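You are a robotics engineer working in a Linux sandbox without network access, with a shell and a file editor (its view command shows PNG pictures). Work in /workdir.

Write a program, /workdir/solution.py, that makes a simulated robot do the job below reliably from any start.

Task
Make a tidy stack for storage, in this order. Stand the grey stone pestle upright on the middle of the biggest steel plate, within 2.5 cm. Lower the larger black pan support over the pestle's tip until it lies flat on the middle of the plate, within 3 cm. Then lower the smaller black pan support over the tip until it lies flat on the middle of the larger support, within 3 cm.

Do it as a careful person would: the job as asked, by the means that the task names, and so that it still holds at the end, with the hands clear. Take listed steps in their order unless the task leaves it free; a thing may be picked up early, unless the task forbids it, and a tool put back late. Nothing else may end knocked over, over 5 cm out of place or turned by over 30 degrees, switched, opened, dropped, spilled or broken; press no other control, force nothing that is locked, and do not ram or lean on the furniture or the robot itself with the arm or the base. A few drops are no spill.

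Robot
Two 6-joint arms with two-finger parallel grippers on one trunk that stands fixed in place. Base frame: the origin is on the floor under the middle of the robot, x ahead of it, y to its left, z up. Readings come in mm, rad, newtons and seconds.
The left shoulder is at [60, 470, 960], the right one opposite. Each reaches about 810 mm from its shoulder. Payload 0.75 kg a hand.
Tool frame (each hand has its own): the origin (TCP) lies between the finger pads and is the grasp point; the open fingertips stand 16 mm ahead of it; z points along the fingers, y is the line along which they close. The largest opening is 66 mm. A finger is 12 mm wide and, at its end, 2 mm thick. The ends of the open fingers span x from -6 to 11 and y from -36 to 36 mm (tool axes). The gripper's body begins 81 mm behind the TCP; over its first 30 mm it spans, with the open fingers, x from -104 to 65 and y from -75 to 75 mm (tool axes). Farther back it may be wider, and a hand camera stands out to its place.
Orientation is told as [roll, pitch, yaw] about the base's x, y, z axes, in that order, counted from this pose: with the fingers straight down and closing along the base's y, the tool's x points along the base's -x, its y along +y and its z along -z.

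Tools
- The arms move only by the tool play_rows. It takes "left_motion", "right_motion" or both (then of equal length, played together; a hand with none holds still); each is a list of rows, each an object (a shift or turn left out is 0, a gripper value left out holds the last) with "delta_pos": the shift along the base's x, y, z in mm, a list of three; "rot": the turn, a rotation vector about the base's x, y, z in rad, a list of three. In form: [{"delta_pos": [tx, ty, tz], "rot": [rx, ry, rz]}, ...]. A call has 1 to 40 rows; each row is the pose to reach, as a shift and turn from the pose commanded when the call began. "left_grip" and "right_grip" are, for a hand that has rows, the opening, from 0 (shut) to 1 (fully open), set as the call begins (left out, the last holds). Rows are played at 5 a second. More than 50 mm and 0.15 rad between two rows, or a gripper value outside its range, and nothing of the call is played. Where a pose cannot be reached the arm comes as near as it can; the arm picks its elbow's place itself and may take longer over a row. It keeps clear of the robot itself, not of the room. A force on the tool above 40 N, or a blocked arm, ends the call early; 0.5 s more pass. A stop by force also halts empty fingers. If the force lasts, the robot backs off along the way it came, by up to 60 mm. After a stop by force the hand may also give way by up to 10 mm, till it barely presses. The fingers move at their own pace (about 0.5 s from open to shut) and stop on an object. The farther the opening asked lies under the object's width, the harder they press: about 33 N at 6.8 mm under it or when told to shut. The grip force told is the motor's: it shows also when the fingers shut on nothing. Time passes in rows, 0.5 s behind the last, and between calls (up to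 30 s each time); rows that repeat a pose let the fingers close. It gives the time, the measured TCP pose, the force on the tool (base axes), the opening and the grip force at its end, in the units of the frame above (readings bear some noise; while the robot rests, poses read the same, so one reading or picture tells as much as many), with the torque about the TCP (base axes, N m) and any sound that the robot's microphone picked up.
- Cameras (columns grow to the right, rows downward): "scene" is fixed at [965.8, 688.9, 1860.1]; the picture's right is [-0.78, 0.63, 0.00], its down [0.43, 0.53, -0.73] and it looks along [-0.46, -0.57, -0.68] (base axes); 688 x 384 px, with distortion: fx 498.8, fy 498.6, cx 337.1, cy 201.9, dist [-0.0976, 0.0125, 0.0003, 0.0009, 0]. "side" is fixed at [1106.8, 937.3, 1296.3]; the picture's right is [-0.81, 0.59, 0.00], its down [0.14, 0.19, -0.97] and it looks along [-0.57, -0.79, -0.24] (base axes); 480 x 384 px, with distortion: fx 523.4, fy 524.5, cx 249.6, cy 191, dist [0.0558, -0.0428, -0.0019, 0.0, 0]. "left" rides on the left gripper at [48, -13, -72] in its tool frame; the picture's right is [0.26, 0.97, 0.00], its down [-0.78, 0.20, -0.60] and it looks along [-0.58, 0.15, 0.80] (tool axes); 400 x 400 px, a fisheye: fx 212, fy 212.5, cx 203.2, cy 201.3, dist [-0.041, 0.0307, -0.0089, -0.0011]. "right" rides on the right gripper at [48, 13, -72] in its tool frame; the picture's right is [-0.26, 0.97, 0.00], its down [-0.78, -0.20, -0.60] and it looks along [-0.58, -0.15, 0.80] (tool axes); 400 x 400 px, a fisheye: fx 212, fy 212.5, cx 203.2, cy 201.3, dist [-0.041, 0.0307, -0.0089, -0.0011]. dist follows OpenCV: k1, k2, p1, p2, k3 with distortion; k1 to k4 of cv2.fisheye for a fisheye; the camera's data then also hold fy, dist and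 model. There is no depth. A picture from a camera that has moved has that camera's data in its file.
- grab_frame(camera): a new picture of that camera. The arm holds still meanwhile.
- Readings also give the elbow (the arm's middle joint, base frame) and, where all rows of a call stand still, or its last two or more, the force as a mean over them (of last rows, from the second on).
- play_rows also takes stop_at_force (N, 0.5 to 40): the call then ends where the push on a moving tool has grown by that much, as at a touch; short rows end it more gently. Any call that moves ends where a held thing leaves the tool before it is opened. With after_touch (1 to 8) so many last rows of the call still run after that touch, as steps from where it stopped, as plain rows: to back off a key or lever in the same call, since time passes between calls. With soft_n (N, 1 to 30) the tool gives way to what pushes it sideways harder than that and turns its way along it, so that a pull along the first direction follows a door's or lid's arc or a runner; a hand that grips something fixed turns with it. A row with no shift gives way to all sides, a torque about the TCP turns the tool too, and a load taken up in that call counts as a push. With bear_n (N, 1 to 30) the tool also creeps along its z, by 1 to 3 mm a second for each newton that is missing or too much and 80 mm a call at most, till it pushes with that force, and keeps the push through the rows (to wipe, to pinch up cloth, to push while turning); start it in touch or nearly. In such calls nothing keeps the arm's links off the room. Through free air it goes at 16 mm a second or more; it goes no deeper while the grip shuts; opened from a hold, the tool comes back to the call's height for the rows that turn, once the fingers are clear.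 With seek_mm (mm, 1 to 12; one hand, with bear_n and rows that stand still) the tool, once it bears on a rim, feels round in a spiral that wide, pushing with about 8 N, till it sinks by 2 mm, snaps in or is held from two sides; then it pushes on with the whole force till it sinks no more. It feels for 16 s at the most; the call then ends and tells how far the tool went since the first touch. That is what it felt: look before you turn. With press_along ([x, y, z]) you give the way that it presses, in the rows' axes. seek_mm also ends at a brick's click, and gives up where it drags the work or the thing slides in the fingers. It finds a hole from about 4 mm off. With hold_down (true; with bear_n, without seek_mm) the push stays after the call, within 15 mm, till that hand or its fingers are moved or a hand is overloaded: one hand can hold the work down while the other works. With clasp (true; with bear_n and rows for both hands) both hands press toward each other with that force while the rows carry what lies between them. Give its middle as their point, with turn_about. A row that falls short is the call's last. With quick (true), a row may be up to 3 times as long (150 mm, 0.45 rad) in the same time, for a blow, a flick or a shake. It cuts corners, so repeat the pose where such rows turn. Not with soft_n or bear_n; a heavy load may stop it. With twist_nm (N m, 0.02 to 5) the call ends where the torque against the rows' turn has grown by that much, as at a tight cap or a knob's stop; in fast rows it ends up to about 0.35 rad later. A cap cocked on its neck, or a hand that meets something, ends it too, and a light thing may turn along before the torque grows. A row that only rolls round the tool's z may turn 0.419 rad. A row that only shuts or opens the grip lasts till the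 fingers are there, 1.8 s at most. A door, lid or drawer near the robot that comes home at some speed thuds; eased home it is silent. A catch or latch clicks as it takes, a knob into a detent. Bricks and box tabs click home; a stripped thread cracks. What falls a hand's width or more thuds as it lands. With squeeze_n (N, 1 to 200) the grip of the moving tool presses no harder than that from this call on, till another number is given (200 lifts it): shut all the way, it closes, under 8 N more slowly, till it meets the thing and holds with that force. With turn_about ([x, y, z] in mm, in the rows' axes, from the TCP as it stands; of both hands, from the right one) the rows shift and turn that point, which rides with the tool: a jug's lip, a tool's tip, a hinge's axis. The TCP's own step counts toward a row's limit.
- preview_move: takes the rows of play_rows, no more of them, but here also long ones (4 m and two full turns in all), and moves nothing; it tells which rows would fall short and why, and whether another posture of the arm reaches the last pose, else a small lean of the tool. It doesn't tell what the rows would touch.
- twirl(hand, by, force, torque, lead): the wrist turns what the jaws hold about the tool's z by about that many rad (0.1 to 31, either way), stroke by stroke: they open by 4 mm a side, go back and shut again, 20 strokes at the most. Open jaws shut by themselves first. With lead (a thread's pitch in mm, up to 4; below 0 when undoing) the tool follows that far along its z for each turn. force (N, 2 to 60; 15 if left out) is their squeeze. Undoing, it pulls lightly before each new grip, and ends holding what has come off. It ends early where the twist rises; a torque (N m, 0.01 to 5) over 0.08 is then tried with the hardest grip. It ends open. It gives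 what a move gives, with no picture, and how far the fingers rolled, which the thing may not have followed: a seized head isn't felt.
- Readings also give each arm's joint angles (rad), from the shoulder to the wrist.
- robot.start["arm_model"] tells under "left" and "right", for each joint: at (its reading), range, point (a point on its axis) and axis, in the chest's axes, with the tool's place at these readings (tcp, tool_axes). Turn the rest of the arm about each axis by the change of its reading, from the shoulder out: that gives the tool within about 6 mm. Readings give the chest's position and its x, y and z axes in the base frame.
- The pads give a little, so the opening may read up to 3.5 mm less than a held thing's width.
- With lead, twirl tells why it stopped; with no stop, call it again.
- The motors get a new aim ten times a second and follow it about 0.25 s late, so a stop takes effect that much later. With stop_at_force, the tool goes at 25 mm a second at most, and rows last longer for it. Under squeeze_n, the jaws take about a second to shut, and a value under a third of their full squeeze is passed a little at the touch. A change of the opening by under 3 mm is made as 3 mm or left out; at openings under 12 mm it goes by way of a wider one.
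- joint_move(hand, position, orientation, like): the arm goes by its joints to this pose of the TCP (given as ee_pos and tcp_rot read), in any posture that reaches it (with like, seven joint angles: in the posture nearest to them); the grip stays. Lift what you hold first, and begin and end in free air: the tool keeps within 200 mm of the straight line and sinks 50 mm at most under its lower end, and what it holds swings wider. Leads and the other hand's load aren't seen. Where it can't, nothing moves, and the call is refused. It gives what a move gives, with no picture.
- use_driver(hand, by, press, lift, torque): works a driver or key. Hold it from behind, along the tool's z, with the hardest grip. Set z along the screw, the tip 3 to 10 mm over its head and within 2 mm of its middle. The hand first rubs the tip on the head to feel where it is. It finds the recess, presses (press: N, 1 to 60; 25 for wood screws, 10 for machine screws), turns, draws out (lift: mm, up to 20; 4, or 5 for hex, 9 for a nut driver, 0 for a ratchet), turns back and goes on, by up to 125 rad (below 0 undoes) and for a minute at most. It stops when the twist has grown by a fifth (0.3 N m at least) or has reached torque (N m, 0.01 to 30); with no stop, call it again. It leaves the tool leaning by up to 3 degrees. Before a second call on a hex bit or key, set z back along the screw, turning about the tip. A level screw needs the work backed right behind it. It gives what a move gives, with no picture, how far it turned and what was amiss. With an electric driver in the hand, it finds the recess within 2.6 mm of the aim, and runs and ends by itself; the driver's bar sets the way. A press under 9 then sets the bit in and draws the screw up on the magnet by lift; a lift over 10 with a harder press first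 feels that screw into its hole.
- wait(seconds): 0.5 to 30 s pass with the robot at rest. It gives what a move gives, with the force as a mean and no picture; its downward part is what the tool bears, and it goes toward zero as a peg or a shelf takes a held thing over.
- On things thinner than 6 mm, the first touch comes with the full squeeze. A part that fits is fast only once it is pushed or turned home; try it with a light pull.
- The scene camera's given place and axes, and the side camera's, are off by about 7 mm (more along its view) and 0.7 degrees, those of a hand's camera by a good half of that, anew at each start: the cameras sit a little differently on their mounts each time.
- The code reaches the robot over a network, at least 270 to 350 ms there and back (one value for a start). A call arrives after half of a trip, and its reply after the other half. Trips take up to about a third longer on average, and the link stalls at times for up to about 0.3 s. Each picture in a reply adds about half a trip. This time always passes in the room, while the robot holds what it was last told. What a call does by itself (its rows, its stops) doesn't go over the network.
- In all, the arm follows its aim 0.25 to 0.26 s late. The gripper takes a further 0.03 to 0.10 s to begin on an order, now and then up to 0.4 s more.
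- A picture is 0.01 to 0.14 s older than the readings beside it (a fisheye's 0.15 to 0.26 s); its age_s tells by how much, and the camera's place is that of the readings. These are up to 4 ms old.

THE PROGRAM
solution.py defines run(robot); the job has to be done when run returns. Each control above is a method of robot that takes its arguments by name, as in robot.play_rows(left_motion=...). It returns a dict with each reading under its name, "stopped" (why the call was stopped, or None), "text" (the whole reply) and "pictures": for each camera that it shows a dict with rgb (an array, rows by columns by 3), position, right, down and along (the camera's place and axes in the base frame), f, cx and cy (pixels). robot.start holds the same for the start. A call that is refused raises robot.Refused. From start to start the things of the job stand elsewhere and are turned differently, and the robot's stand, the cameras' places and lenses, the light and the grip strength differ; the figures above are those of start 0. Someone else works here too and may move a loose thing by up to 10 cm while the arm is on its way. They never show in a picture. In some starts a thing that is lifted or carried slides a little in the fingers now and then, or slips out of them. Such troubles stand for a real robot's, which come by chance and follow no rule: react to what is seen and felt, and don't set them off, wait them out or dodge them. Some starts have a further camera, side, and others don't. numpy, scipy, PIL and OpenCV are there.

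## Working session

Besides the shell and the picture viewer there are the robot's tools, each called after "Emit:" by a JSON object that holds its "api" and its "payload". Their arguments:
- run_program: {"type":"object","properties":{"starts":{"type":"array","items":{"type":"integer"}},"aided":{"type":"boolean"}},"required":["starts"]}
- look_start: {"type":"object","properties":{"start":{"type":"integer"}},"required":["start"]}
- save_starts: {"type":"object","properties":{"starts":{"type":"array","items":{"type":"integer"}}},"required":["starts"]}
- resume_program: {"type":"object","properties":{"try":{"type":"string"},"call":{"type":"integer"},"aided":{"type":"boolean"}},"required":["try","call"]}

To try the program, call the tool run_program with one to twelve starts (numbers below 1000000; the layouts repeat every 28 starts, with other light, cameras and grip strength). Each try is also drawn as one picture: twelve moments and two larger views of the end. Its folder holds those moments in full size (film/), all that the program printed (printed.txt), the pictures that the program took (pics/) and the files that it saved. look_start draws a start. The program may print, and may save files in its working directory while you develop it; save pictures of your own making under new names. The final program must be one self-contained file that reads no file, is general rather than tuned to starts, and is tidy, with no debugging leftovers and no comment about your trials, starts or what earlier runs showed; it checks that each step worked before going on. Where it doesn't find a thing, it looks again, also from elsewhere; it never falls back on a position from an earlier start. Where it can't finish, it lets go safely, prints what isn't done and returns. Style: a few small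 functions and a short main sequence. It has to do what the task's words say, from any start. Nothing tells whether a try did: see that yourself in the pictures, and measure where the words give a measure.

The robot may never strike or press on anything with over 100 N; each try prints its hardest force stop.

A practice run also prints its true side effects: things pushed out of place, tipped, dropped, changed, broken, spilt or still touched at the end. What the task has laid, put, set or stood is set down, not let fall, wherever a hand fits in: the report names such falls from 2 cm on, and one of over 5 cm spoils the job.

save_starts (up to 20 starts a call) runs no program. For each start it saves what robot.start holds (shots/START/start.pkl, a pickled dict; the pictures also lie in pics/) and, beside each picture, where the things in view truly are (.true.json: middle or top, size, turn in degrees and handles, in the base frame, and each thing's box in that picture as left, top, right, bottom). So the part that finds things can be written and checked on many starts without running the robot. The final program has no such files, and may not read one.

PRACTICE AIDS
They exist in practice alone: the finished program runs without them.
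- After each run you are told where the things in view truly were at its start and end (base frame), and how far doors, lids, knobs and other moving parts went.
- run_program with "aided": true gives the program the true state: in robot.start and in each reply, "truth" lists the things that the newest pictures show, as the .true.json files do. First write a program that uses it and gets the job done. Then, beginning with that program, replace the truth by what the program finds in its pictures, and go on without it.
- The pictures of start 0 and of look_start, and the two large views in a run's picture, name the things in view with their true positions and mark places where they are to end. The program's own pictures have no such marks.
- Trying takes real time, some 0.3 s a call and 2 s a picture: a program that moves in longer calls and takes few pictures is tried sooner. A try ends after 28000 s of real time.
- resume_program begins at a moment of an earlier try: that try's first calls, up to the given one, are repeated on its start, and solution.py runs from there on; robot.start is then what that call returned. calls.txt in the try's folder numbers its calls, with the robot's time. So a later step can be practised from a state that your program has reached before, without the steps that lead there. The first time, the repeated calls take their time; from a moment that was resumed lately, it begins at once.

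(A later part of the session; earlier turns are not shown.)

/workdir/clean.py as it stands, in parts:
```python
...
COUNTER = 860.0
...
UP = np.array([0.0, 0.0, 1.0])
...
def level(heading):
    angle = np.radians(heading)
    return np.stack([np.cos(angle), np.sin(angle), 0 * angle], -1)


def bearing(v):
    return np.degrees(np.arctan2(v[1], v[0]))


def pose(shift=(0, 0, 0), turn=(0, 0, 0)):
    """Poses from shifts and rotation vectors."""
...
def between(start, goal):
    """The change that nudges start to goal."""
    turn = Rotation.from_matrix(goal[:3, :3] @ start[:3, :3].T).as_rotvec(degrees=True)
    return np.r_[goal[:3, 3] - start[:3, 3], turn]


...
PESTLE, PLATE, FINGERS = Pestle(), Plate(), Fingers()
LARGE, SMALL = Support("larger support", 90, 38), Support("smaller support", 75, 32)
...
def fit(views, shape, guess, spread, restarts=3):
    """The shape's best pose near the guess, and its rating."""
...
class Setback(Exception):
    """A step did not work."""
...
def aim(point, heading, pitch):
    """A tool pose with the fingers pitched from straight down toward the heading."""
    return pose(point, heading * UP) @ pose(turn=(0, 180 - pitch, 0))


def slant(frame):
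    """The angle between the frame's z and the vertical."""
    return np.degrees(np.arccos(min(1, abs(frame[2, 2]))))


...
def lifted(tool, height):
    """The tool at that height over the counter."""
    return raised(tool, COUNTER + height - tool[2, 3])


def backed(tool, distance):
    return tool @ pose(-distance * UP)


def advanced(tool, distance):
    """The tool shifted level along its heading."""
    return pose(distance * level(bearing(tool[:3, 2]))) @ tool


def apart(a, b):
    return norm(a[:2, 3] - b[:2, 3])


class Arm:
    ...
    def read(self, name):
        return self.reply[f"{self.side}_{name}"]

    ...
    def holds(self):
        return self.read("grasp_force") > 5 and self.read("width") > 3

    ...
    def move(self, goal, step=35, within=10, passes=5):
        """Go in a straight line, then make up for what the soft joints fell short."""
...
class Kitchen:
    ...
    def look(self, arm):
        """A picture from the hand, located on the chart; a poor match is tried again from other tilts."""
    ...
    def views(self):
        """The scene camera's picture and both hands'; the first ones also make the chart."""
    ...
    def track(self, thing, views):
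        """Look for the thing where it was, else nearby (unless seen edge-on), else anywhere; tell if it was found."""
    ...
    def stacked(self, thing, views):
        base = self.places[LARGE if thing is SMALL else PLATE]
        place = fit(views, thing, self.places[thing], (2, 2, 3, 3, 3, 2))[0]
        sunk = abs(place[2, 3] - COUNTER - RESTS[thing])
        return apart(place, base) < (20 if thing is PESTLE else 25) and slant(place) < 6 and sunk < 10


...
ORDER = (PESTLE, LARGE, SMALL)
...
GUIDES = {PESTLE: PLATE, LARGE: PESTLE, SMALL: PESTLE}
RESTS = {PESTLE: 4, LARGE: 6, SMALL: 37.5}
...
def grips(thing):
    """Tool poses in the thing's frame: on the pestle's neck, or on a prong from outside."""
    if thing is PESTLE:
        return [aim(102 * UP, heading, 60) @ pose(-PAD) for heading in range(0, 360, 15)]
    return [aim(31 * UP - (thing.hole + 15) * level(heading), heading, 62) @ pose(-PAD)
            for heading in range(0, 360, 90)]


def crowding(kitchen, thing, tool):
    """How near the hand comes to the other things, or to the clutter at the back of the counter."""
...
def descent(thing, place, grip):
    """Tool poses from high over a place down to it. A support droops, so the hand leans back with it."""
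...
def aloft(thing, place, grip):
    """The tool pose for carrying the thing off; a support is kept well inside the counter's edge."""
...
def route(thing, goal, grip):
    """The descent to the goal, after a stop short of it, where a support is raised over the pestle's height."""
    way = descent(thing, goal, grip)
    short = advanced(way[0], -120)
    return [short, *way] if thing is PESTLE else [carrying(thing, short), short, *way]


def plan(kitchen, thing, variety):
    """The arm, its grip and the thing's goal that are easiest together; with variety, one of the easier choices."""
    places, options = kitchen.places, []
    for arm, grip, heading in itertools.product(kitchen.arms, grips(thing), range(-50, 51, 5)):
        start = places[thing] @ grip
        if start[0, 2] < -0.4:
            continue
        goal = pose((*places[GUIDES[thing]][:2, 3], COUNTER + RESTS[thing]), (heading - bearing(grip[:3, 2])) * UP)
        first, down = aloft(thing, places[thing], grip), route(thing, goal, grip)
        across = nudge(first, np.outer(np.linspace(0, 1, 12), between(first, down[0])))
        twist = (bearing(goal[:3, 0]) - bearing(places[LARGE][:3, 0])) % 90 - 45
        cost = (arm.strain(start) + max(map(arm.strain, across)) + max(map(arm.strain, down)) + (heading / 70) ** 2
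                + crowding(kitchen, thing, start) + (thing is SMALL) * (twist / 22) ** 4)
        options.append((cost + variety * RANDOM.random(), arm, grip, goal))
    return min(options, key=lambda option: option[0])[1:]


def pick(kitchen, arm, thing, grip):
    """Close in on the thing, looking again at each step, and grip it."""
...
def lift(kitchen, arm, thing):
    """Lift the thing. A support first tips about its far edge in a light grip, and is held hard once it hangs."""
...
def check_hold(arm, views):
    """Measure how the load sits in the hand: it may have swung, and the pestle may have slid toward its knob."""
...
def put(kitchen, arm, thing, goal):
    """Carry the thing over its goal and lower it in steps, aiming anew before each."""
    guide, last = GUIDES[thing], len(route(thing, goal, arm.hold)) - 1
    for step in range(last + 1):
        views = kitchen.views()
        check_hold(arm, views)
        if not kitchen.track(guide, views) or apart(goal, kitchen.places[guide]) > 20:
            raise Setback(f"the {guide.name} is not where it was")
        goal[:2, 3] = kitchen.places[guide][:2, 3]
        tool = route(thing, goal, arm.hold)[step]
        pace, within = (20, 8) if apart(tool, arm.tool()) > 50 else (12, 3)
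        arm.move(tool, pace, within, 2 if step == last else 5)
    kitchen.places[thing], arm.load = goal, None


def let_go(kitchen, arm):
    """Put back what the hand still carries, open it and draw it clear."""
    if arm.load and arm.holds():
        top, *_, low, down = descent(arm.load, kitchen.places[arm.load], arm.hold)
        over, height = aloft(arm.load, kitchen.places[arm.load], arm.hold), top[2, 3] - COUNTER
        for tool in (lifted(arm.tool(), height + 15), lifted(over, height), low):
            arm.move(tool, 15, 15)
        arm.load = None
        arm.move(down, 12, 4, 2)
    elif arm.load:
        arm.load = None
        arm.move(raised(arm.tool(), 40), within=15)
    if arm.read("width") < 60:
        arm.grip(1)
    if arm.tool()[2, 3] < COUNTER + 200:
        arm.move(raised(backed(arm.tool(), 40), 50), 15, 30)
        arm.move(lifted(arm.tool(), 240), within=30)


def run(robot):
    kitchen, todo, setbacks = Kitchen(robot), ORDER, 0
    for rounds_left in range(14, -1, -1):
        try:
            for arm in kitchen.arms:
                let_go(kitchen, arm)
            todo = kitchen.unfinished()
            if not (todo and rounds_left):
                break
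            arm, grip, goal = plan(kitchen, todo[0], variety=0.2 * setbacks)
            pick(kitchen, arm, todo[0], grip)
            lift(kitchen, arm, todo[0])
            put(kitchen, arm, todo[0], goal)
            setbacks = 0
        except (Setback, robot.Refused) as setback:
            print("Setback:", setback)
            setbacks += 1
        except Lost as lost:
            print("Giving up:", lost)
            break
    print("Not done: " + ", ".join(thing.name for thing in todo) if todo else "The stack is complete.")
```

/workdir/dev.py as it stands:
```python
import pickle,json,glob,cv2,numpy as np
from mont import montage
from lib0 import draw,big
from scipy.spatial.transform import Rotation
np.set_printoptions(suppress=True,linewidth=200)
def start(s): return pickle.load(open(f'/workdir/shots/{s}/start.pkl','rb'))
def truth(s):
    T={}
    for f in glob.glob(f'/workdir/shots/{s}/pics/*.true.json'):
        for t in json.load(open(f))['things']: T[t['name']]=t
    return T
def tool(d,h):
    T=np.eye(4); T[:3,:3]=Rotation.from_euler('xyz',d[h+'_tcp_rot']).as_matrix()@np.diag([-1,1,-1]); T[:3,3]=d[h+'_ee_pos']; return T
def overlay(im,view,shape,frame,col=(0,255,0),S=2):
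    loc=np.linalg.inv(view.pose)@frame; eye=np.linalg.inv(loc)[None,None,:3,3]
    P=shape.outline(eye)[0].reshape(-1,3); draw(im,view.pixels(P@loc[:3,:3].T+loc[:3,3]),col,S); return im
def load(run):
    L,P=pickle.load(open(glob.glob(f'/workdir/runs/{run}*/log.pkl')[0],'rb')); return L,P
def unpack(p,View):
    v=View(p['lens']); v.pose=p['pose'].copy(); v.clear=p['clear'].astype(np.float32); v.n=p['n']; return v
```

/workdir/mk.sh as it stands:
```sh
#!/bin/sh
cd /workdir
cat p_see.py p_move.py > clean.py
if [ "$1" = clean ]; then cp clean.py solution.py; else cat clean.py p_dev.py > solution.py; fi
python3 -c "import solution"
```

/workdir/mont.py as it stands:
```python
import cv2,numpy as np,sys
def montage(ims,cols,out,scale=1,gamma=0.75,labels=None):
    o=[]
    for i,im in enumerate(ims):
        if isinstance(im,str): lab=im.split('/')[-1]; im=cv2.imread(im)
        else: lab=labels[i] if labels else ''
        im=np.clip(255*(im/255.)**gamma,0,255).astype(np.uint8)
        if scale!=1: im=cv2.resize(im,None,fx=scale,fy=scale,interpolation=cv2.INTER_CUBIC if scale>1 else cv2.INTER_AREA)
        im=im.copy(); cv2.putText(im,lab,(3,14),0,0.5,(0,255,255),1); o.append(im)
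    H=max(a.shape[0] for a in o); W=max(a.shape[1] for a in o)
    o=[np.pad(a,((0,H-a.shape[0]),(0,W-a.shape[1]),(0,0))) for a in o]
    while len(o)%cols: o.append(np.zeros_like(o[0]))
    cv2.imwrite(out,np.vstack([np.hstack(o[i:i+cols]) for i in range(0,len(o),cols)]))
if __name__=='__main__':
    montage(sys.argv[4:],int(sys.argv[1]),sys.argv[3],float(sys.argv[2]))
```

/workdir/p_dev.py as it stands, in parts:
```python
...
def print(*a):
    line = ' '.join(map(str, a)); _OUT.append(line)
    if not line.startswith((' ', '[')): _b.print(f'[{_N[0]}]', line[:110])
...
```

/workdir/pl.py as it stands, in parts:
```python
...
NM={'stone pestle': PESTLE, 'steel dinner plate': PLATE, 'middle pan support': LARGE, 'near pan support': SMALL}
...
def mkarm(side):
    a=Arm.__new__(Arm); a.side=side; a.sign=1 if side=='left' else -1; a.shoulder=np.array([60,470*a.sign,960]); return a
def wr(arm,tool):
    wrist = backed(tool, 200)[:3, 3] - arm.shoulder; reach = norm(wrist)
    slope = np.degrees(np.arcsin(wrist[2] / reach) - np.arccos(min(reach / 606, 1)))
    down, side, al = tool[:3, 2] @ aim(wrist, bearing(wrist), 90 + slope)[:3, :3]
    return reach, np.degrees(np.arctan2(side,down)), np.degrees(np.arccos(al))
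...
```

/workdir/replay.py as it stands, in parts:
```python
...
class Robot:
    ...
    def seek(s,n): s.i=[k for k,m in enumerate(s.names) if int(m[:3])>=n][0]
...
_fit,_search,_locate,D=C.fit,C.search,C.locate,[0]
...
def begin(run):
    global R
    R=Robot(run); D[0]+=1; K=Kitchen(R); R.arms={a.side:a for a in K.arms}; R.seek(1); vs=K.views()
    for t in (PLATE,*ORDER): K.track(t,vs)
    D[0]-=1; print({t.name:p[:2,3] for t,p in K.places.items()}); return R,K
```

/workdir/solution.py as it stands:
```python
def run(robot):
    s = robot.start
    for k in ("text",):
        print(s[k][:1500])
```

```bash
cd /workdir && ./mk.sh clean && (python3 pl.py 0 0 > a0.txt & python3 pl.py 0 1 > a1.txt; wait; cat a0.txt a1.txt | sort -n); python3 - <<'E'
from dev import *
for s in range(28):
    T=truth(s); print(s,*[tuple(int(v) for v in T[n]['centre'][:2]) for n in ('steel dinner plate','stone pestle','middle pan support','near pan support')])
E
cat slips.py | head -30; python3 slips.py 2>/dev/null | tail -40
```

```text
 0 |l h  -1 r392  54 99>h-25 j  55,24 r542 b27 s0.5 |r h -45 r363  76 99>h 25 j -95,24 r527 b41 s0.0 |l h  48 r452  83 99>h-20 j  84,28 r521 b44 s0.0
 1 |l h  -2 r360  59 99>h-25 j  55,24 r542 b27 s0.5 |r h -45 r423  80 99>h 25 j -95,24 r527 b41 s0.0 |l h  37 r348  73 99>h-20 j  84,28 r521 b44 s0.0
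 2 |l h   5 r404  62 99>h-25 j  55,24 r542 b27 s0.5 |r h -39 r316  68 99>h 25 j -95,24 r527 b41 s0.0 |l h  48 r375  82 99>h-20 j  84,28 r521 b44 s0.0
 3 |l h  -0 r394  62 99>h-10 j  66,36 r529 b44 s0.0 |r h  -5 r222  52 99>h 35 j -92,14 r548 b35 s1.3 |l h -31 r233  56 99>h -5 j  79,43 r522 b24 s0.0
 4 |l h   6 r388  68 99>h-25 j  55,24 r542 b27 s0.5 |r h -49 r377  80 99>h 25 j -95,24 r527 b41 s0.0 |l h -92 r349  78 99>h-20 j  84,28 r521 b23 s0.0
 5 |r h  -3 r500  66 99>h 25 j -64,21 r556 b21 s1.5 |r h -42 r354  64 96>h 20 j -95,23 r531 b41 s0.1 |l h  46 r398  81 99>h-35 j  82,10 r564 b32 s2.4
 6 |l h  -2 r476  60 99>h-25 j  55,24 r542 b27 s0.5 |r h -57 r471  93 99>h 25 j -95,24 r527 b41 s0.0 |l h  33 r272  60 99>h-20 j  84,28 r521 b44 s0.0
 7 |l h   2 r273  59 99>h-25 j  55,24 r542 b27 s0.5 |r h  89 r344  76 99>h 25 j -95,24 r527 b26 s0.0 |l h -43 r275  54 99>h-20 j  84,28 r521 b23 s0.0
 8 |l h   7 r494  70 99>h-25 j  55,24 r542 b27 s0.5 |r h -59 r422  85 99>h 25 j -95,24 r527 b41 s0.0 |l h -88 r388  82 87>h-20 j  84,28 r521 b23 s0.0
 9 |l h  -2 r413  62 99>h-25 j  55,24 r542 b27 s0.5 |r h -41 r324  67 99>h 25 j -95,24 r527 b41 s0.0 |l h  51 r381  82 99>h-20 j  84,28 r521 b44 s0.0
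10 |l h  -6 r401  59 99>h-10 j  66,36 r529 b44 s0.0 |r h -17 r290  63 99>h 35 j -92,14 r548 b35 s1.3 |l h -79 r318  74 99>h-10 j  84,37 r508 b23 s0.0
11 |l h   3 r460  65 99>h-25 j  55,24 r542 b27 s0.5 |r h -66 r450  95 99>h 25 j -95,24 r527 b41 s0.0 |l h  15 r260  54 99>h-20 j  84,28 r521 b44 s0.0
12 |l h   6 r321  54 99>h-10 j  66,36 r529 b44 s0.0 |r h -44 r372  80 99>h 35 j -92,14 r548 b35 s1.3 |l h  40 r331  70 99>h -5 j  79,43 r522 b59 s0.0
13 |l h  -1 r395  37 68>h-25 j  55,24 r542 b27 s0.5 |r h -28 r336  70 99>h 25 j -95,24 r527 b41 s0.0 |l h  37 r323  68 99>h-20 j  84,28 r521 b44 s0.0
14 |l h  -0 r396  61 99>h-25 j  55,24 r542 b27 s0.5 |r h -39 r280  68 99>h 25 j -95,24 r527 b41 s0.0 |l h  54 r348  80 99>h-20 j  84,28 r521 b44 s0.0
15 |l h   4 r394  59 99>h-25 j  55,24 r542 b27 s0.5 |r h -46 r333  73 99>h 25 j -95,24 r527 b41 s0.0 |l h  49 r351  74 99>h-20 j  84,28 r521 b44 s0.0
16 |l h  -5 r378  51 99>h-25 j  55,24 r542 b27 s0.5 |r h -54 r454  87 99>h 25 j -95,24 r527 b41 s0.0 |l h  67 r402  83 99>h-20 j  84,28 r521 b44 s0.0
17 |l h  -1 r343  50 99>h-10 j  66,36 r529 b44 s0.0 |r h -58 r498  95 99>h 35 j -92,14 r548 b35 s1.3 |l h  45 r310  69 99>h -5 j  79,43 r522 b59 s0.0
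18 |l h  -6 r365  40 99>h-35 j  57,17 r568 b17 s3.0 |r h  90 r383  87 99>h 10 j -87,38 r526 b26 s0.0 |l h  63 r431  86 99>h-30 j  79,19 r539 b36 s0.3
19 |l h   6 r312  63 99>h-35 j  57,17 r568 b17 s3.0 |r h -19 r237  60 99>h 10 j -87,38 r526 b56 s0.0 |l h  45 r445  82 99>h-30 j  79,19 r539 b36 s0.3
20 |l h   8 r359  41 76>h-10 j  66,36 r529 b43 s0.0 |r h  11 r240  44 99>h 35 j -92,14 r548 b35 s1.3 |l h -43 r222  55 99>h -5 j  79,43 r522 b23 s0.0
21 |l h  -2 r422  63 99>h-25 j  55,24 r542 b27 s0.5 |r h   5 r203  45 99>h 25 j -95,24 r527 b39 s1.2 |l h  67 r387  87 99>h-20 j  84,28 r521 b44 s0.0
22 |r h   2 r497  67 99>h 20 j -62,26 r527 b32 s0.0 |r h  73 r338  79 99>h 10 j -87,38 r526 b26 s0.0 |l h  49 r382  85 99>h-30 j  79,19 r539 b36 s0.3
23 |l h   2 r410  64 99>h-25 j  55,24 r542 b27 s0.5 |r h -57 r484  93 99>h 25 j -95,24 r527 b41 s0.0 |l h  40 r359  73 99>h-20 j  84,28 r521 b44 s0.0
24 |r h   1 r489  69 99>h 20 j -62,26 r527 b32 s0.0 |r h -82 r433  93 99>h 10 j -87,38 r526 b56 s0.0 |l h  49 r391  86 99>h-30 j  79,19 r539 b36 s0.3
25 |l h  -0 r294  36 99>h-10 j  66,36 r529 b36 s0.0 |r h -27 r384  70 99>h 35 j -92,14 r548 b35 s1.3 |l h -43 r260  61 99>h -5 j  79,43 r522 b24 s0.0
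26 |r h   0 r462  64 99>h 20 j -62,26 r527 b32 s0.0 |r h -19 r217  59 99>h 10 j -87,38 r526 b56 s0.2 |l h  46 r414  84 99>h-30 j  79,19 r539 b36 s0.3
27 |l h   1 r340  53 99>h-10 j  66,36 r529 b44 s0.0 |r h -49 r393  84 99>h 35 j -92,14 r548 b35 s1.3 |l h  49 r392  81 99>h -5 j  79,43 r522 b59 s0.0
0 (570, 10) (392, 122) (425, -334) (461, 263)
1 (570, 10) (335, 133) (448, -277) (413, 305)
2 (570, 10) (378, 122) (438, -371) (385, 308)
3 (570, 60) (340, 104) (419, -309) (434, 499)
4 (570, 10) (323, 125) (417, -330) (391, 321)
5 (620, -40) (395, -17) (503, -398) (419, 291)
6 (570, 10) (389, 25) (420, -257) (447, 407)
7 (570, 10) (321, 238) (398, -315) (478, 422)
8 (570, 10) (379, 30) (439, -338) (430, 378)
9 (570, 10) (337, 77) (456, -386) (402, 323)
10 (570, 60) (328, 75) (403, -276) (396, 367)
11 (570, 10) (371, 52) (403, -309) (441, 327)
12 (570, 60) (388, 225) (396, -302) (433, 353)
13 (570, 10) (506, 197) (408, -276) (433, 348)
14 (570, 10) (345, 104) (407, -393) (392, 369)
15 (570, 10) (387, 133) (424, -374) (435, 374)
16 (570, 10) (382, 122) (450, -283) (449, 413)
17 (570, 60) (390, 178) (447, -246) (430, 404)
18 (570, -40) (445, 171) (396, -417) (448, 351)
19 (570, -40) (326, 209) (402, -344) (450, 250)
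20 (570, 60) (493, 267) (427, -231) (428, 405)
21 (570, 10) (331, 66) (426, -299) (394, 381)
22 (570, -40) (339, 11) (403, -442) (370, 296)
23 (570, 10) (344, 94) (437, -252) (431, 317)
24 (570, -40) (324, 3) (424, -424) (365, 284)
25 (570, 60) (441, 285) (441, -234) (433, 470)
26 (570, -40) (361, -37) (396, -364) (405, 265)
27 (570, 60) (384, 185) (392, -297) (417, 311)
import glob,pickle,sys
import numpy as np
for f in sorted(glob.glob('runs/*/log.pkl')):
    if f[5:8]<sys.argv[1]: continue
    try: L,P=pickle.load(open(f,'rb'))
    except Exception as e: print(f,'?'); continue
    out=[]; held=None; last=None
    for e in L:
        if e[0]=='fit' and len(e[3])==1: last=e[2]
        if e[0]=='call' and e[2]=='play_rows':
            h='left' if 'left_motion' in e[3] else 'right'; g=e[3].get(h+'_grip')
            if g==0:
                sq=e[3].get('squeeze_n')
                if held is None: held=last; z0=e[4][h+'_ee_pos'][2]; t0=e[4]['time_s']; out.append(f"{last[0].upper()}{sq if sq!=200 else ''}")
            if e[4]['stopped'] and 'left the tool' in e[4]['stopped']:
                out[-1]+=f"!(sq{sq} dz{e[4][h+'_ee_pos'][2]-z0:.0f} t{e[4]['time_s']-t0:.0f})"
            if g==1: held=None
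    print(f[5:-8],' '.join(out))
```

```bash
cd /workdir && cat > rp17.py <<'E'
from replay import *
import replay,sys
C.RANDOM=np.random.default_rng(int(sys.argv[1]))
replay.D[0]+=1
R,K=begin('026_start70017')
K.places[PESTLE]=pose((568,60,864))
R.seek(53)
while R.i<len(R.names) and int(R.names[R.i][:3])<=170:
    n=R.names[R.i]
    if n.endswith('scene'):
        vs=K.views(); ok=K.track(PESTLE,vs); print(n,ok,K.places[PESTLE][:3,3], 'tilt %.1f'%slant(K.places[PESTLE]))
    else: K.look(R.arms[n[4:]])
K.track(PLATE,vs)
for k in range(6):
    p,r=fit(vs,PESTLE,K.places[PESTLE],(2,2,3,3,3,2)); print(p[:3,3],'%.2f slant %.1f apart %.1f'%(r,slant(p),apart(p,K.places[PLATE])))
E
(python3 rp17.py 1 > a0.txt & python3 rp17.py 2 > a1.txt; wait; cat a0.txt; tail -9 a1.txt)
cat > sk.py <<'E'
import glob,pickle,numpy as np
from clean import *
out={}
for f in sorted(glob.glob('runs/0[12]*/log.pkl')):
    if f[5:8]<'016': continue
    L,_=pickle.load(open(f,'rb'))
    fits=[e for e in L if e[0]=='fit'][-3:]
    if [e[2] for e in fits]!=['pestle','larger support','smaller support']: continue
    for e,t in zip(fits,ORDER):
        out.setdefault(t.name,[]).append((e[5][2,3]-COUNTER-RESTS[t],slant(e[5]),e[6]))
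for k,v in out.items():
    v=np.array(v); print(k,len(v),'dz',np.percentile(v[:,0],[0,5,50,95,100]).round(1),'slant',np.percentile(v[:,1],[50,95,100]).round(1),'r',np.percentile(v[:,2],[0,5,50]).round(2))
E
python3 sk.py; python3 slips.py 014 | grep -E "P!|P[0-9]*!" 
```

```text
   search plate 0.47 [567.4  58.5 857.9]
   search pestle 0.41 [391.3 172.6 858.1]
   search larger 0.44 [ 447.1 -243.3  858.9]
   search smalle 0.46 [428.3 396.  858.4]
{'plate': array([567.4,  58.5]), 'pestle': array([391.3, 172.6]), 'larger support': array([ 447.1, -243.3]), 'smaller support': array([428.3, 396. ])}
053_scene True [567.3  57.6 863.2] tilt 0.0
076_scene True [568.2  57.4 863. ] tilt 0.0
081_scene True [566.9  58.3 862.7] tilt 0.0
087_scene True [566.5  58.6 862.4] tilt 0.0
093_scene True [567.7  57.3 862.6] tilt 0.0
098_scene True [567.1  57.4 861.3] tilt 0.0
102_scene True [567.3  57.4 860.9] tilt 0.0
106_scene True [566.5  58.7 860.5] tilt 0.0
117_scene True [566.1  58.8 860.1] tilt 0.0
132_scene True [565.4  57.9 859.3] tilt 0.0
137_scene True [565.5  57.4 859.1] tilt 0.0
142_scene True [565.4  58.2 859.5] tilt 0.0
147_scene True [565.5  58.4 858.7] tilt 0.0
152_scene True [565.6  56.1 858. ] tilt 0.0
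156_scene True [563.3  55.5 859.1] tilt 0.0
160_scene True [564.9  58.6 858.7] tilt 0.0
170_scene True [566.1  58.9 858.6] tilt 0.0
[564.8  58.1 858.7] 0.43 slant 0.8 apart 2.2
[565.2  58.  854. ] 0.44 slant 0.6 apart 1.8
[565.2  57.8 853.8] 0.44 slant 0.7 apart 1.8
[565.3  57.6 853.8] 0.44 slant 0.7 apart 1.7
[565.3  57.7 853.8] 0.45 slant 0.7 apart 1.6
[565.2  57.5 853.8] 0.45 slant 0.8 apart 1.8
156_scene True [563.   56.1 858.7] tilt 0.0
160_scene True [565.1  57.3 858.7] tilt 0.0
170_scene True [566.2  58.9 858.7] tilt 0.0
[564.8  58.6 854.3] 0.44 slant 0.6 apart 2.2
[564.8  58.1 858.7] 0.44 slant 0.8 apart 2.2
[565.4  57.7 853.8] 0.45 slant 0.7 apart 1.5
[564.8  58.1 858.7] 0.43 slant 0.8 apart 2.2
[564.9  58.1 858.7] 0.43 slant 0.7 apart 2.0
[565.3  57.6 853.7] 0.45 slant 0.7 apart 1.6
pestle 45 dz [-9.1 -8.  -3.9 -0.1  0.7] slant [0.7 1.6 2.4] r [0.32 0.38 0.44]
larger support 45 dz [-7.5 -3.1 -2.5 -2.1 -1.6] slant [0.5 0.9 1. ] r [0.29 0.31 0.38]
smaller support 45 dz [-38.1  -3.6  -2.9  -2.1  -1.6] slant [0.6 0.9 1. ] r [0.22 0.27 0.36]
015_start2 P!(sq200 dz53 t3) P L18!(sq18 dz73 t3) L18!(sq18 dz71 t3) L18 S18
015_start5 P!(sq200 dz52 t3) P
016_start13 P!(sq200 dz60 t4) P!(sq200 dz61 t3)
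025_start70026 P!(sq200 dz63 t3) P L18 S18!(sq18 dz98 t3) S18
027_start70019 P!(sq200 dz72 t3) P L18 S18!(sq18 dz64 t3) S18
```

```bash
cd /workdir && python3 - <<'E'
s=open('p_move.py').read()
def rep(a,b):
    global s
    assert s.count(a)==1,(s.count(a),a)
    s=s.replace(a,b)

rep('''        sunk = abs(place[2, 3] - COUNTER - RESTS[thing])
        return apart(place, base) < (20 if thing is PESTLE else 25) and slant(place) < 6 and sunk < 10
''','''        at_rest = abs(max(0, place[2, 3] - COUNTER) - RESTS[thing]) < 12
        return apart(place, base) < (20 if thing is PESTLE else 25) and slant(place) < 6 and at_rest
''')

rep('''    short = advanced(way[0], -120)
''','''    short = advanced(way[0], -np.clip(goal[0, 3] - 360, 0, 120))
''')

rep('''def plan(kitchen, thing, variety):
    """The arm, its grip and the thing's goal that are easiest together; with variety, one of the easier choices."""
    places, options = kitchen.places, []
    for arm, grip, heading in itertools.product(kitchen.arms, grips(thing), range(-50, 51, 5)):
        start = places[thing] @ grip
        if start[0, 2] < -0.4:
            continue
        goal = pose((*places[GUIDES[thing]][:2, 3], COUNTER + RESTS[thing]), (heading - bearing(grip[:3, 2])) * UP)
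''','''def targets(places, thing):
    """Where the thing may go next and at what extra cost: the pestle may change hands in front of the plate."""
    x, y = places[GUIDES[thing]][:2, 3]
    found, spot = [((x, y, COUNTER + RESTS[thing]), 0)], (max(350, x - 210), y, COUNTER)
    if thing is PESTLE and all(apart(pose(spot), place) > 150 for place in places.values()):
        found.append((spot, 2))
    return found


def plan(kitchen, thing, variety):
    """The arm, its grip and the thing's goal that are easiest together; with variety, one of the easier choices."""
    places, options = kitchen.places, []
    choices = itertools.product(kitchen.arms, grips(thing), range(-50, 51, 5), targets(places, thing))
    for arm, grip, heading, (target, detour) in choices:
        start = places[thing] @ grip
        if start[0, 2] < -0.4:
            continue
        goal = pose(target, (heading - bearing(grip[:3, 2])) * UP)
''')
rep('''                + crowding(kitchen, thing, start) + (thing is SMALL) * (twist / 22) ** 4)
''','''                + crowding(kitchen, thing, start) + (thing is SMALL) * (twist / 22) ** 4 + detour)
''')

rep('''        views = kitchen.views()
        check_hold(arm, views)
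        if not kitchen.track(guide, views) or apart(goal, kitchen.places[guide]) > 20:
            raise Setback(f"the {guide.name} is not where it was")
        goal[:2, 3] = kitchen.places[guide][:2, 3]
''','''        views, before = kitchen.views(), kitchen.places[guide]
        check_hold(arm, views)
        if not kitchen.track(guide, views) or apart(before, kitchen.places[guide]) > 20:
            raise Setback(f"the {guide.name} is not where it was")
        goal[:2, 3] += between(before, kitchen.places[guide])[:2]
''')

rep('''def let_go(kitchen, arm):
    """Put back what the hand still carries, open it and draw it clear."""
    if arm.load and arm.holds():
        top, *_, low, down = descent(arm.load, kitchen.places[arm.load], arm.hold)
        over, height = aloft(arm.load, kitchen.places[arm.load], arm.hold), top[2, 3] - COUNTER
        for tool in (lifted(arm.tool(), height + 15), lifted(over, height), low):
            arm.move(tool, 15, 15)
        arm.load = None
        arm.move(down, 12, 4, 2)
    elif arm.load:
''','''def put_back(arm, place):
    """Set the load down at its old place or, if the arm is stopped on the way there, where it is."""
    top, *_, low, down = descent(arm.load, place, arm.hold)
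    height = top[2, 3] - COUNTER
    try:
        for tool in (lifted(arm.tool(), height + 15), lifted(aloft(arm.load, place, arm.hold), height), low):
            arm.move(tool, 15, 15)
    except Setback:
        if not arm.holds():
            raise
        down = lifted(arm.tool(), down[2, 3] - COUNTER)
    arm.load = None
    arm.move(down, 12, 4, 2)


def let_go(kitchen, arm):
    """Put back what the hand still carries, open it and draw it clear."""
    if arm.load and arm.holds():
        put_back(arm, kitchen.places[arm.load])
    elif arm.load:
''')

rep('''            if not (todo and rounds_left):
                break
            arm, grip, goal = plan(kitchen, todo[0], variety=0.2 * setbacks)
            pick(kitchen, arm, todo[0], grip)
            lift(kitchen, arm, todo[0])
            put(kitchen, arm, todo[0], goal)
''','''            uncovered = [thing for k, thing in enumerate(ORDER) if set(ORDER[k:]) <= set(todo)]
            if not (uncovered and rounds_left):
                break
            thing = uncovered[0]
            arm, grip, goal = plan(kitchen, thing, variety=0.2 * setbacks)
            pick(kitchen, arm, thing, grip)
            lift(kitchen, arm, thing)
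            put(kitchen, arm, thing, goal)
''')
open('p_move.py','w').write(s)
E
./mk.sh; awk 'length>120' clean.py
cat > pl2.py <<'E'
import sys,time; from dev import *; from clean import *
import types
exec(open('pl.py').read().split('rng=')[0].split('import types')[1])
rng=np.random.default_rng(1); J=float(sys.argv[1])
for s in range(int(sys.argv[2]),28,2):
    T=truth(s); k=types.SimpleNamespace(arms=[mkarm('left'),mkarm('right')],places={})
    for n,sh in NM.items():
        c=np.array(T[n]['centre'][:2])+(J*level(rng.uniform(0,360))[:2] if sh is not PLATE else 0)
        k.places[sh]=pose((*c,860),(T[n]['yaw']+45)*UP)
    out=f'{s:2d}'
    for it in range(3):
        t0=time.time(); arm,grip,goal=plan(k,PESTLE,0); t=k.places[PESTLE]@grip; D=route(PESTLE,goal,grip)
        out+=f" |{arm.side[0]} h{bearing(t[:3,2]):4.0f} r{wr(arm,t)[0]:3.0f} > {goal[:2,3].round()} h{bearing(D[1][:3,2]):4.0f} r{wr(arm,D[1])[0]:3.0f} b{min(wr(arm,x)[2] for x in D):2.0f} {time.time()-t0:.1f}s"
        k.places[PESTLE]=goal
        if apart(goal,k.places[PLATE])<1: break
    print(out)
E
(python3 pl2.py 0 0 > a0.txt & python3 pl2.py 0 1 > a1.txt; wait; cat a0.txt a1.txt | sort -n)
```

```text
 0 |l h  -1 r392 > [570.  10.] h -25 r542 b24 0.4s
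 1 |l h  -2 r360 > [570.  10.] h -25 r542 b24 0.4s
 2 |l h   5 r404 > [570.  10.] h -25 r542 b24 0.5s
 3 |l h  -0 r394 > [570.  60.] h -10 r529 b36 0.4s
 4 |l h   6 r388 > [570.  10.] h -25 r542 b24 0.5s
 5 |r h  -3 r500 > [620. -40.] h  25 r556 b21 0.5s
 6 |l h  -2 r476 > [570.  10.] h -25 r542 b24 0.4s
 7 |l h   2 r273 > [570.  10.] h -25 r542 b24 0.9s
 8 |l h   7 r494 > [570.  10.] h -25 r542 b24 0.5s
 9 |l h  -2 r413 > [570.  10.] h -25 r542 b24 0.4s
10 |l h  -6 r401 > [570.  60.] h -10 r529 b36 0.5s
11 |l h   3 r460 > [570.  10.] h -25 r542 b24 0.5s
12 |l h   6 r321 > [570.  60.] h -10 r529 b36 1.0s
13 |l h  -1 r395 > [570.  10.] h -25 r542 b24 0.9s
14 |l h  -0 r396 > [570.  10.] h -25 r542 b24 0.4s
15 |l h   4 r394 > [570.  10.] h -25 r542 b24 0.5s
16 |l h  -5 r378 > [570.  10.] h -25 r542 b24 0.5s
17 |l h  -1 r343 > [570.  60.] h -10 r529 b36 0.4s
18 |l h  -6 r365 > [360. -40.] h -10 r517 b59 1.0s |r h   5 r445 > [570. -40.] h  20 r527 b26 0.5s
19 |l h   6 r312 > [360. -40.] h -10 r517 b59 0.9s |r h   5 r445 > [570. -40.] h  20 r527 b26 0.5s
20 |l h   8 r359 > [570.  60.] h -10 r529 b36 1.0s
21 |l h  -2 r422 > [570.  10.] h -25 r542 b24 0.4s
22 |r h   2 r497 > [570. -40.] h  20 r527 b26 0.4s
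23 |l h   2 r410 > [570.  10.] h -25 r542 b24 0.4s
24 |r h   1 r489 > [570. -40.] h  20 r527 b26 0.5s
25 |l h  -0 r294 > [570.  60.] h -10 r529 b36 0.9s
26 |r h   0 r462 > [570. -40.] h  20 r527 b26 0.4s
27 |l h   1 r340 > [570.  60.] h -10 r529 b36 0.4s
```

Emit:
{"api": "run_program", "payload": {"starts": [70019,70018,19,18], "aided": true}}

```text
start 70019: the program ran to its end; ended at 374 s after 185 calls; force stops 0; side effects: none; picture: runs/029_start70019/film.png
truly, at the start (base frame, mm): stone pestle middle [326.0, 209.0, 936.0], turned -144.0 degrees; steel dinner plate middle [570.0, -40.0, 872.0], turned 90.0 degrees; middle pan support middle [402.0, -344.0, 878.0], turned -64.0 degrees; near pan support middle [450.0, 250.0, 878.0], turned 90.0 degrees; fourth top prep drawer middle [440.0, 115.0, 717.0], slid to 0.0 (shut 0.0, open 290.0); sweet lime half middle [635.0, 155.0, 878.0], turned -90.0 degrees
truly, at the end (base frame, mm): stone pestle middle [568.0, -40.0, 940.0], turned -144.0 degrees; steel dinner plate middle [570.0, -40.0, 872.0], turned 90.0 degrees; middle pan support middle [570.0, -42.0, 882.0], turned -35.0 degrees; near pan support middle [556.0, -41.0, 914.0], turned 15.0 degrees; mustard seed tumbler middle [600.0, -440.0, 895.0], turned -90.0 degrees; sweet lime half middle [645.0, 220.0, 878.0], turned -90.0 degrees; sweet lime half middle [635.0, 155.0, 878.0], turned -90.0 degrees; stone mortar middle [650.0, 440.0, 903.0], turned -90.0 degrees; fruit plate middle [660.0, 185.0, 869.0], turned -90.0 degrees; spice box lid middle [700.0, -280.0, 932.0], turned -90.0 degrees
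truly, parts that move: fourth top prep drawer slides from 0 (shut) to 290 (open) mm: 0 at the start, 0 to 0 on the way, 0 at the end; fifth top prep drawer slides from 0 (shut) to 290 (open) mm: 0 at the start, 0 to 0 on the way, 0 at the end; coconut scraper crank turns from 0 (shut) to 360 (open) degrees: 0 at the start, 0 to 0 on the way, 0 at the end; fifth middle prep drawer slides from 0 (shut) to 290 (open) mm: 0 at the start, 0 to 0 on the way, 0 at the end; fourth middle prep drawer slides from 0 (shut) to 290 (open) mm: 0 at the start, 0 to 0 on the way, 0 at the end
[185] The stack is complete.

start 70018: the program ran to its end; ended at 402 s after 194 calls; force stops 0; side effects: none; picture: runs/029_start70018/film.png
truly, at the start (base frame, mm): stone pestle middle [445.0, 171.0, 936.0], turned -36.0 degrees; steel dinner plate middle [570.0, -40.0, 872.0], turned 90.0 degrees; middle pan support middle [396.0, -417.0, 878.0], turned -135.0 degrees; near pan support middle [448.0, 351.0, 878.0], turned -72.0 degrees; large dough ball middle [647.0, 678.0, 876.0]; dough plate middle [670.0, 650.0, 869.0], turned -90.0 degrees; small dough ball middle [687.0, 608.0, 874.0]; stone mortar middle [650.0, 440.0, 903.0], turned -90.0 degrees; rolling pin middle [750.0, 785.0, 879.0], turned -90.0 degrees
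truly, at the end (base frame, mm): stone pestle middle [571.0, -43.0, 940.0], turned -17.0 degrees; steel dinner plate middle [570.0, -40.0, 872.0], turned 90.0 degrees; middle pan support middle [570.0, -40.0, 882.0], turned 145.0 degrees; near pan support middle [570.0, -42.0, 914.0], turned -165.0 degrees; mustard seed tumbler middle [600.0, -440.0, 895.0], turned -90.0 degrees; sweet lime half middle [645.0, 220.0, 878.0], turned -90.0 degrees; sweet lime half middle [635.0, 155.0, 878.0], turned -90.0 degrees; fruit plate middle [660.0, 185.0, 869.0], turned -90.0 degrees; spice box lid middle [700.0, -280.0, 932.0], turned -90.0 degrees; stone mortar middle [650.0, 440.0, 903.0], turned -90.0 degrees
truly, parts that move: fifth top prep drawer slides from 0 (shut) to 290 (open) mm: 0 at the start, 0 to 0 on the way, 0 at the end; coconut scraper crank turns from 0 (shut) to 360 (open) degrees: 0 at the start, 0 to 0 on the way, 0 at the end; fourth top prep drawer slides from 0 (shut) to 290 (open) mm: 0 at the start, 0 to 0 on the way, 0 at the end
[194] The stack is complete.

start 19: the program ran to its end; ended at 374 s after 179 calls; force stops 0; side effects: none; picture: runs/029_start19/film.png
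truly, at the start (base frame, mm): stone pestle middle [326.0, 209.0, 936.0], turned -144.0 degrees; steel dinner plate middle [570.0, -40.0, 872.0], turned 90.0 degrees; middle pan support middle [402.0, -344.0, 878.0], turned -64.0 degrees; near pan support middle [450.0, 250.0, 878.0], turned 90.0 degrees; fourth top prep drawer middle [440.0, 115.0, 717.0], slid to 0.0 (shut 0.0, open 290.0); fifth top prep drawer middle [440.0, -355.0, 717.0], slid to 0.0 (shut 0.0, open 290.0); sweet lime half middle [635.0, 155.0, 878.0], turned -90.0 degrees; spice box lid middle [700.0, -280.0, 932.0], turned -90.0 degrees; mustard seed tumbler middle [600.0, -440.0, 895.0], turned -90.0 degrees
truly, at the end (base frame, mm): stone pestle middle [570.0, -38.0, 940.0], turned -136.0 degrees; steel dinner plate middle [570.0, -40.0, 872.0], turned 90.0 degrees; middle pan support middle [571.0, -38.0, 882.0], turned -34.0 degrees; near pan support middle [567.0, -35.0, 914.0], turned 15.0 degrees; mustard seed tumbler middle [600.0, -440.0, 895.0], turned -90.0 degrees; sweet lime half middle [645.0, 220.0, 878.0], turned -90.0 degrees; sweet lime half middle [635.0, 155.0, 878.0], turned -90.0 degrees; spice box lid middle [700.0, -280.0, 932.0], turned -90.0 degrees; stone mortar middle [650.0, 440.0, 903.0], turned -90.0 degrees; fruit plate middle [660.0, 185.0, 869.0], turned -90.0 degrees
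truly, parts that move: fourth top prep drawer slides from 0 (shut) to 290 (open) mm: 0 at the start, 0 to 0 on the way, 0 at the end; fifth top prep drawer slides from 0 (shut) to 290 (open) mm: 0 at the start, 0 to 0 on the way, 0 at the end; coconut scraper crank turns from 0 (shut) to 360 (open) degrees: 0 at the start, 0 to 0 on the way, 0 at the end; fifth middle prep drawer slides from 0 (shut) to 290 (open) mm: 0 at the start, 0 to 0 on the way, 0 at the end; fourth middle prep drawer slides from 0 (shut) to 290 (open) mm: 0 at the start, 0 to 0 on the way, 0 at the end
[179] The stack is complete.

start 18: the program ran to its end; ended at 396 s after 192 calls; force stops 0; side effects: none; picture: runs/029_start18/film.png
truly, at the start (base frame, mm): stone pestle middle [445.0, 171.0, 936.0], turned -36.0 degrees; steel dinner plate middle [570.0, -40.0, 872.0], turned 90.0 degrees; middle pan support middle [396.0, -417.0, 878.0], turned -135.0 degrees; near pan support middle [448.0, 351.0, 878.0], turned -72.0 degrees; mustard seed tumbler middle [600.0, -440.0, 895.0], turned -90.0 degrees; spice box lid middle [700.0, -280.0, 932.0], turned -90.0 degrees; fifth top prep drawer middle [440.0, -355.0, 717.0], slid to 0.0 (shut 0.0, open 290.0); fourth top prep drawer middle [440.0, 115.0, 717.0], slid to 0.0 (shut 0.0, open 290.0); round spice box middle [700.0, -280.0, 888.0], turned -90.0 degrees; sweet lime half middle [635.0, 155.0, 878.0], turned -90.0 degrees; sweet lime half middle [645.0, 220.0, 878.0], turned -90.0 degrees
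truly, at the end (base frame, mm): stone pestle middle [569.0, -40.0, 940.0], turned -24.0 degrees; steel dinner plate middle [570.0, -40.0, 872.0], turned 90.0 degrees; middle pan support middle [573.0, -43.0, 882.0], turned 146.0 degrees; near pan support middle [567.0, -42.0, 914.0], turned -165.0 degrees; mustard seed tumbler middle [600.0, -440.0, 895.0], turned -90.0 degrees; sweet lime half middle [645.0, 220.0, 878.0], turned -90.0 degrees; sweet lime half middle [635.0, 155.0, 878.0], turned -90.0 degrees; spice box lid middle [700.0, -280.0, 932.0], turned -90.0 degrees; fruit plate middle [660.0, 185.0, 869.0], turned -90.0 degrees; stone mortar middle [650.0, 440.0, 903.0], turned -90.0 degrees
truly, parts that move: fifth top prep drawer slides from 0 (shut) to 290 (open) mm: 0 at the start, 0 to 0 on the way, 0 at the end; fourth top prep drawer slides from 0 (shut) to 290 (open) mm: 0 at the start, 0 to 0 on the way, 0 at the end; coconut scraper crank turns from 0 (shut) to 360 (open) degrees: 0 at the start, 0 to 0 on the way, 0 at the end
[192] The stack is complete.
```

```bash
cd /workdir && python3 - <<'E'
import glob,pickle,numpy as np
from clean import *
for f in sorted(glob.glob('runs/029*/log.pkl')):
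    L,_=pickle.load(open(f,'rb')); best={}
    for e in L:
        if e[0]=='call' and e[2]=='play_rows':
            kw,rep=e[3],e[4]
            for h,s in(('left',1),('right',-1)):
                if h+'_motion' in kw:
                    T=pose(rep[h+'_ee_pos'],Rotation.from_euler('xyz',rep[h+'_tcp_rot']).as_rotvec(degrees=True))@aim((0,0,0),0,0)
                    r=norm(backed(T,200)[:3,3]-[60,470*s,960]); w=rep[h+'_width']
                    k=h[0]+('-empty' if w>60 or w<3 else '-pestle' if w>18 else '-support')
                    a=best.get(k,(0,0)); best[k]=(max(a[0],round(r)),max(a[1],round(norm(rep[h+'_contact_force']))))
    print(f[5:-8],best)
E
cat > p_inject2.py <<'E'


_move, _S = Arm.move, dict(n=0, armed=0)
_chk = check_hold
def check_hold(arm, views):
    _chk(arm, views); _S['n'] += 1
    if _S['n'] in (3, 8):
        _S['armed'] = 1 if _S['n'] == 3 else 2
        raise Setback('injected stop in put')
def _mv(self, *a, **k):
    if _S['armed']:
        _S['armed'] -= 1
        if not _S['armed']:
            raise Setback('injected stop in put-back')
    return _move(self, *a, **k)
Arm.move = _mv
E
./mk.sh && cat p_inject2.py >> solution.py && python3 -c "import solution"
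```

```text
029_start18 {'l-empty': (551, 20), 'r-empty': (543, 20), 'l-pestle': (522, 24), 'r-pestle': (532, 26), 'r-support': (525, 25), 'l-support': (535, 22)}
029_start19 {'l-empty': (550, 21), 'r-empty': (539, 18), 'l-pestle': (517, 23), 'r-pestle': (527, 23), 'r-support': (528, 23), 'l-support': (545, 27)}
029_start70018 {'l-empty': (559, 20), 'r-empty': (536, 22), 'l-pestle': (532, 23), 'r-pestle': (523, 25), 'r-support': (527, 25), 'l-support': (540, 25)}
029_start70019 {'l-empty': (552, 21), 'r-empty': (559, 17), 'l-pestle': (522, 24), 'r-pestle': (546, 26), 'r-support': (526, 22), 'l-support': (542, 26)}
```

Emit:
{"api": "run_program", "payload": {"starts": [4,10], "aided": true}}

```text
start 4: the program ran to its end; ended at 302 s after 134 calls; force stops 0; side effects: none; picture: runs/030_start4/film.png
truly, at the start (base frame, mm): stone pestle middle [323.0, 125.0, 936.0], turned -99.0 degrees; steel dinner plate middle [570.0, 10.0, 872.0], turned 90.0 degrees; middle pan support middle [417.0, -330.0, 878.0], turned 176.0 degrees; near pan support middle [391.0, 321.0, 878.0], turned 133.0 degrees; fourth top prep drawer middle [440.0, 165.0, 717.0], slid to 0.0 (shut 0.0, open 290.0); mustard seed tumbler middle [600.0, -390.0, 895.0], turned -90.0 degrees; sweet lime half middle [635.0, 205.0, 878.0], turned -90.0 degrees
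truly, at the end (base frame, mm): stone pestle middle [572.0, 6.0, 940.0], turned -125.0 degrees; steel dinner plate middle [570.0, 10.0, 872.0], turned 90.0 degrees; middle pan support middle [566.0, 6.0, 882.0], turned -114.0 degrees; near pan support middle [570.0, 4.0, 914.0], turned -154.0 degrees; mustard seed tumbler middle [600.0, -390.0, 895.0], turned -90.0 degrees; sweet lime half middle [635.0, 205.0, 878.0], turned -90.0 degrees; sweet lime half middle [645.0, 270.0, 878.0], turned -90.0 degrees; spice box lid middle [700.0, -230.0, 932.0], turned -90.0 degrees; fruit plate middle [660.0, 235.0, 869.0], turned -90.0 degrees
truly, parts that move: fourth top prep drawer slides from 0 (shut) to 290 (open) mm: 0 at the start, 0 to 0 on the way, 0 at the end; fifth top prep drawer slides from 0 (shut) to 290 (open) mm: 0 at the start, 0 to 0 on the way, 0 at the end; coconut scraper crank turns from 0 (shut) to 360 (open) degrees: 0 at the start, 0 to 0 on the way, 0 at the end; fifth middle prep drawer slides from 0 (shut) to 290 (open) mm: 0 at the start, 0 to 0 on the way, 0 at the end
[28] Setback: injected stop in put
[71] Setback: injected stop in put
[134] The stack is complete.

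start 10: the program ran to its end; ended at 304 s after 143 calls; force stops 0; side effects: none; picture: runs/030_start10/film.png
truly, at the start (base frame, mm): stone pestle middle [328.0, 75.0, 936.0], turned -126.0 degrees; steel dinner plate middle [570.0, 60.0, 872.0], turned 90.0 degrees; middle pan support middle [403.0, -276.0, 878.0], turned -62.0 degrees; near pan support middle [396.0, 367.0, 878.0], turned -124.0 degrees; fifth top prep drawer middle [440.0, -255.0, 717.0], slid to 0.0 (shut 0.0, open 290.0); mustard seed tumbler middle [600.0, -340.0, 895.0], turned -90.0 degrees; fourth top prep drawer middle [440.0, 215.0, 717.0], slid to 0.0 (shut 0.0, open 290.0)
truly, at the end (base frame, mm): stone pestle middle [566.0, 64.0, 940.0], turned -136.0 degrees; steel dinner plate middle [570.0, 60.0, 872.0], turned 90.0 degrees; middle pan support middle [571.0, 61.0, 882.0], turned -17.0 degrees; near pan support middle [565.0, 67.0, 914.0], turned -51.0 degrees; mustard seed tumbler middle [600.0, -340.0, 895.0], turned -90.0 degrees; sweet lime half middle [635.0, 255.0, 878.0], turned -90.0 degrees; sweet lime half middle [645.0, 320.0, 878.0], turned -90.0 degrees; fruit plate middle [660.0, 285.0, 869.0], turned -90.0 degrees; spice box lid middle [700.0, -180.0, 932.0], turned -90.0 degrees; sweet lime half middle [700.0, 280.0, 878.0], turned -90.0 degrees
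truly, parts that move: fifth top prep drawer slides from 0 (shut) to 290 (open) mm: 0 at the start, 0 to 0 on the way, 0 at the end; fourth top prep drawer slides from 0 (shut) to 290 (open) mm: 0 at the start, 0 to 0 on the way, 0 at the end; coconut scraper crank turns from 0 (shut) to 360 (open) degrees: 0 at the start, 0 to 0 on the way, 0 at the end; fifth middle prep drawer slides from 0 (shut) to 290 (open) mm: 0 at the start, 0 to 0 on the way, 0 at the end
[35] Setback: injected stop in put
[78] Setback: injected stop in put
[143] The stack is complete.
```

```bash
cd /workdir && ./mk.sh clean && cp solution.py bak/solution_031.py && cp p_move.py bak/p_move_031.py && grep -n -i -E "inject|truth|debug|open\(|pickle|imwrite|aided" solution.py; awk 'length>120' solution.py | wc -l; wc -l solution.py; tail -62 solution.py
```

```text
0
733 solution.py
        check_hold(arm, views)
        if not kitchen.track(guide, views) or apart(before, kitchen.places[guide]) > 20:
            raise Setback(f"the {guide.name} is not where it was")
        goal[:2, 3] += between(before, kitchen.places[guide])[:2]
        tool = route(thing, goal, arm.hold)[step]
        pace, within = (20, 8) if apart(tool, arm.tool()) > 50 else (12, 3)
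        arm.move(tool, pace, within, 2 if step == last else 5)
    kitchen.places[thing], arm.load = goal, None


def put_back(arm, place):
    """Set the load down at its old place or, if the arm is stopped on the way there, where it is."""
    top, *_, low, down = descent(arm.load, place, arm.hold)
    height = top[2, 3] - COUNTER
    try:
        for tool in (lifted(arm.tool(), height + 15), lifted(aloft(arm.load, place, arm.hold), height), low):
            arm.move(tool, 15, 15)
    except Setback:
        if not arm.holds():
            raise
        down = lifted(arm.tool(), down[2, 3] - COUNTER)
    arm.load = None
    arm.move(down, 12, 4, 2)


def let_go(kitchen, arm):
    """Put back what the hand still carries, open it and draw it clear."""
    if arm.load and arm.holds():
        put_back(arm, kitchen.places[arm.load])
    elif arm.load:
        arm.load = None
        arm.move(raised(arm.tool(), 40), within=15)
    if arm.read("width") < 60:
        arm.grip(1)
    if arm.tool()[2, 3] < COUNTER + 200:
        arm.move(raised(backed(arm.tool(), 40), 50), 15, 30)
        arm.move(lifted(arm.tool(), 240), within=30)


def run(robot):
    kitchen, todo, setbacks = Kitchen(robot), ORDER, 0
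    for rounds_left in range(14, -1, -1):
        try:
            for arm in kitchen.arms:
                let_go(kitchen, arm)
            todo = kitchen.unfinished()
            uncovered = [thing for k, thing in enumerate(ORDER) if set(ORDER[k:]) <= set(todo)]
            if not (uncovered and rounds_left):
                break
            thing = uncovered[0]
            arm, grip, goal = plan(kitchen, thing, variety=0.2 * setbacks)
            pick(kitchen, arm, thing, grip)
            lift(kitchen, arm, thing)
            put(kitchen, arm, thing, goal)
            setbacks = 0
        except (Setback, robot.Refused) as setback:
            print("Setback:", setback)
            setbacks += 1
        except Lost as lost:
            print("Giving up:", lost)
            break
    print("Not done: " + ", ".join(thing.name for thing in todo) if todo else "The stack is complete.")
```

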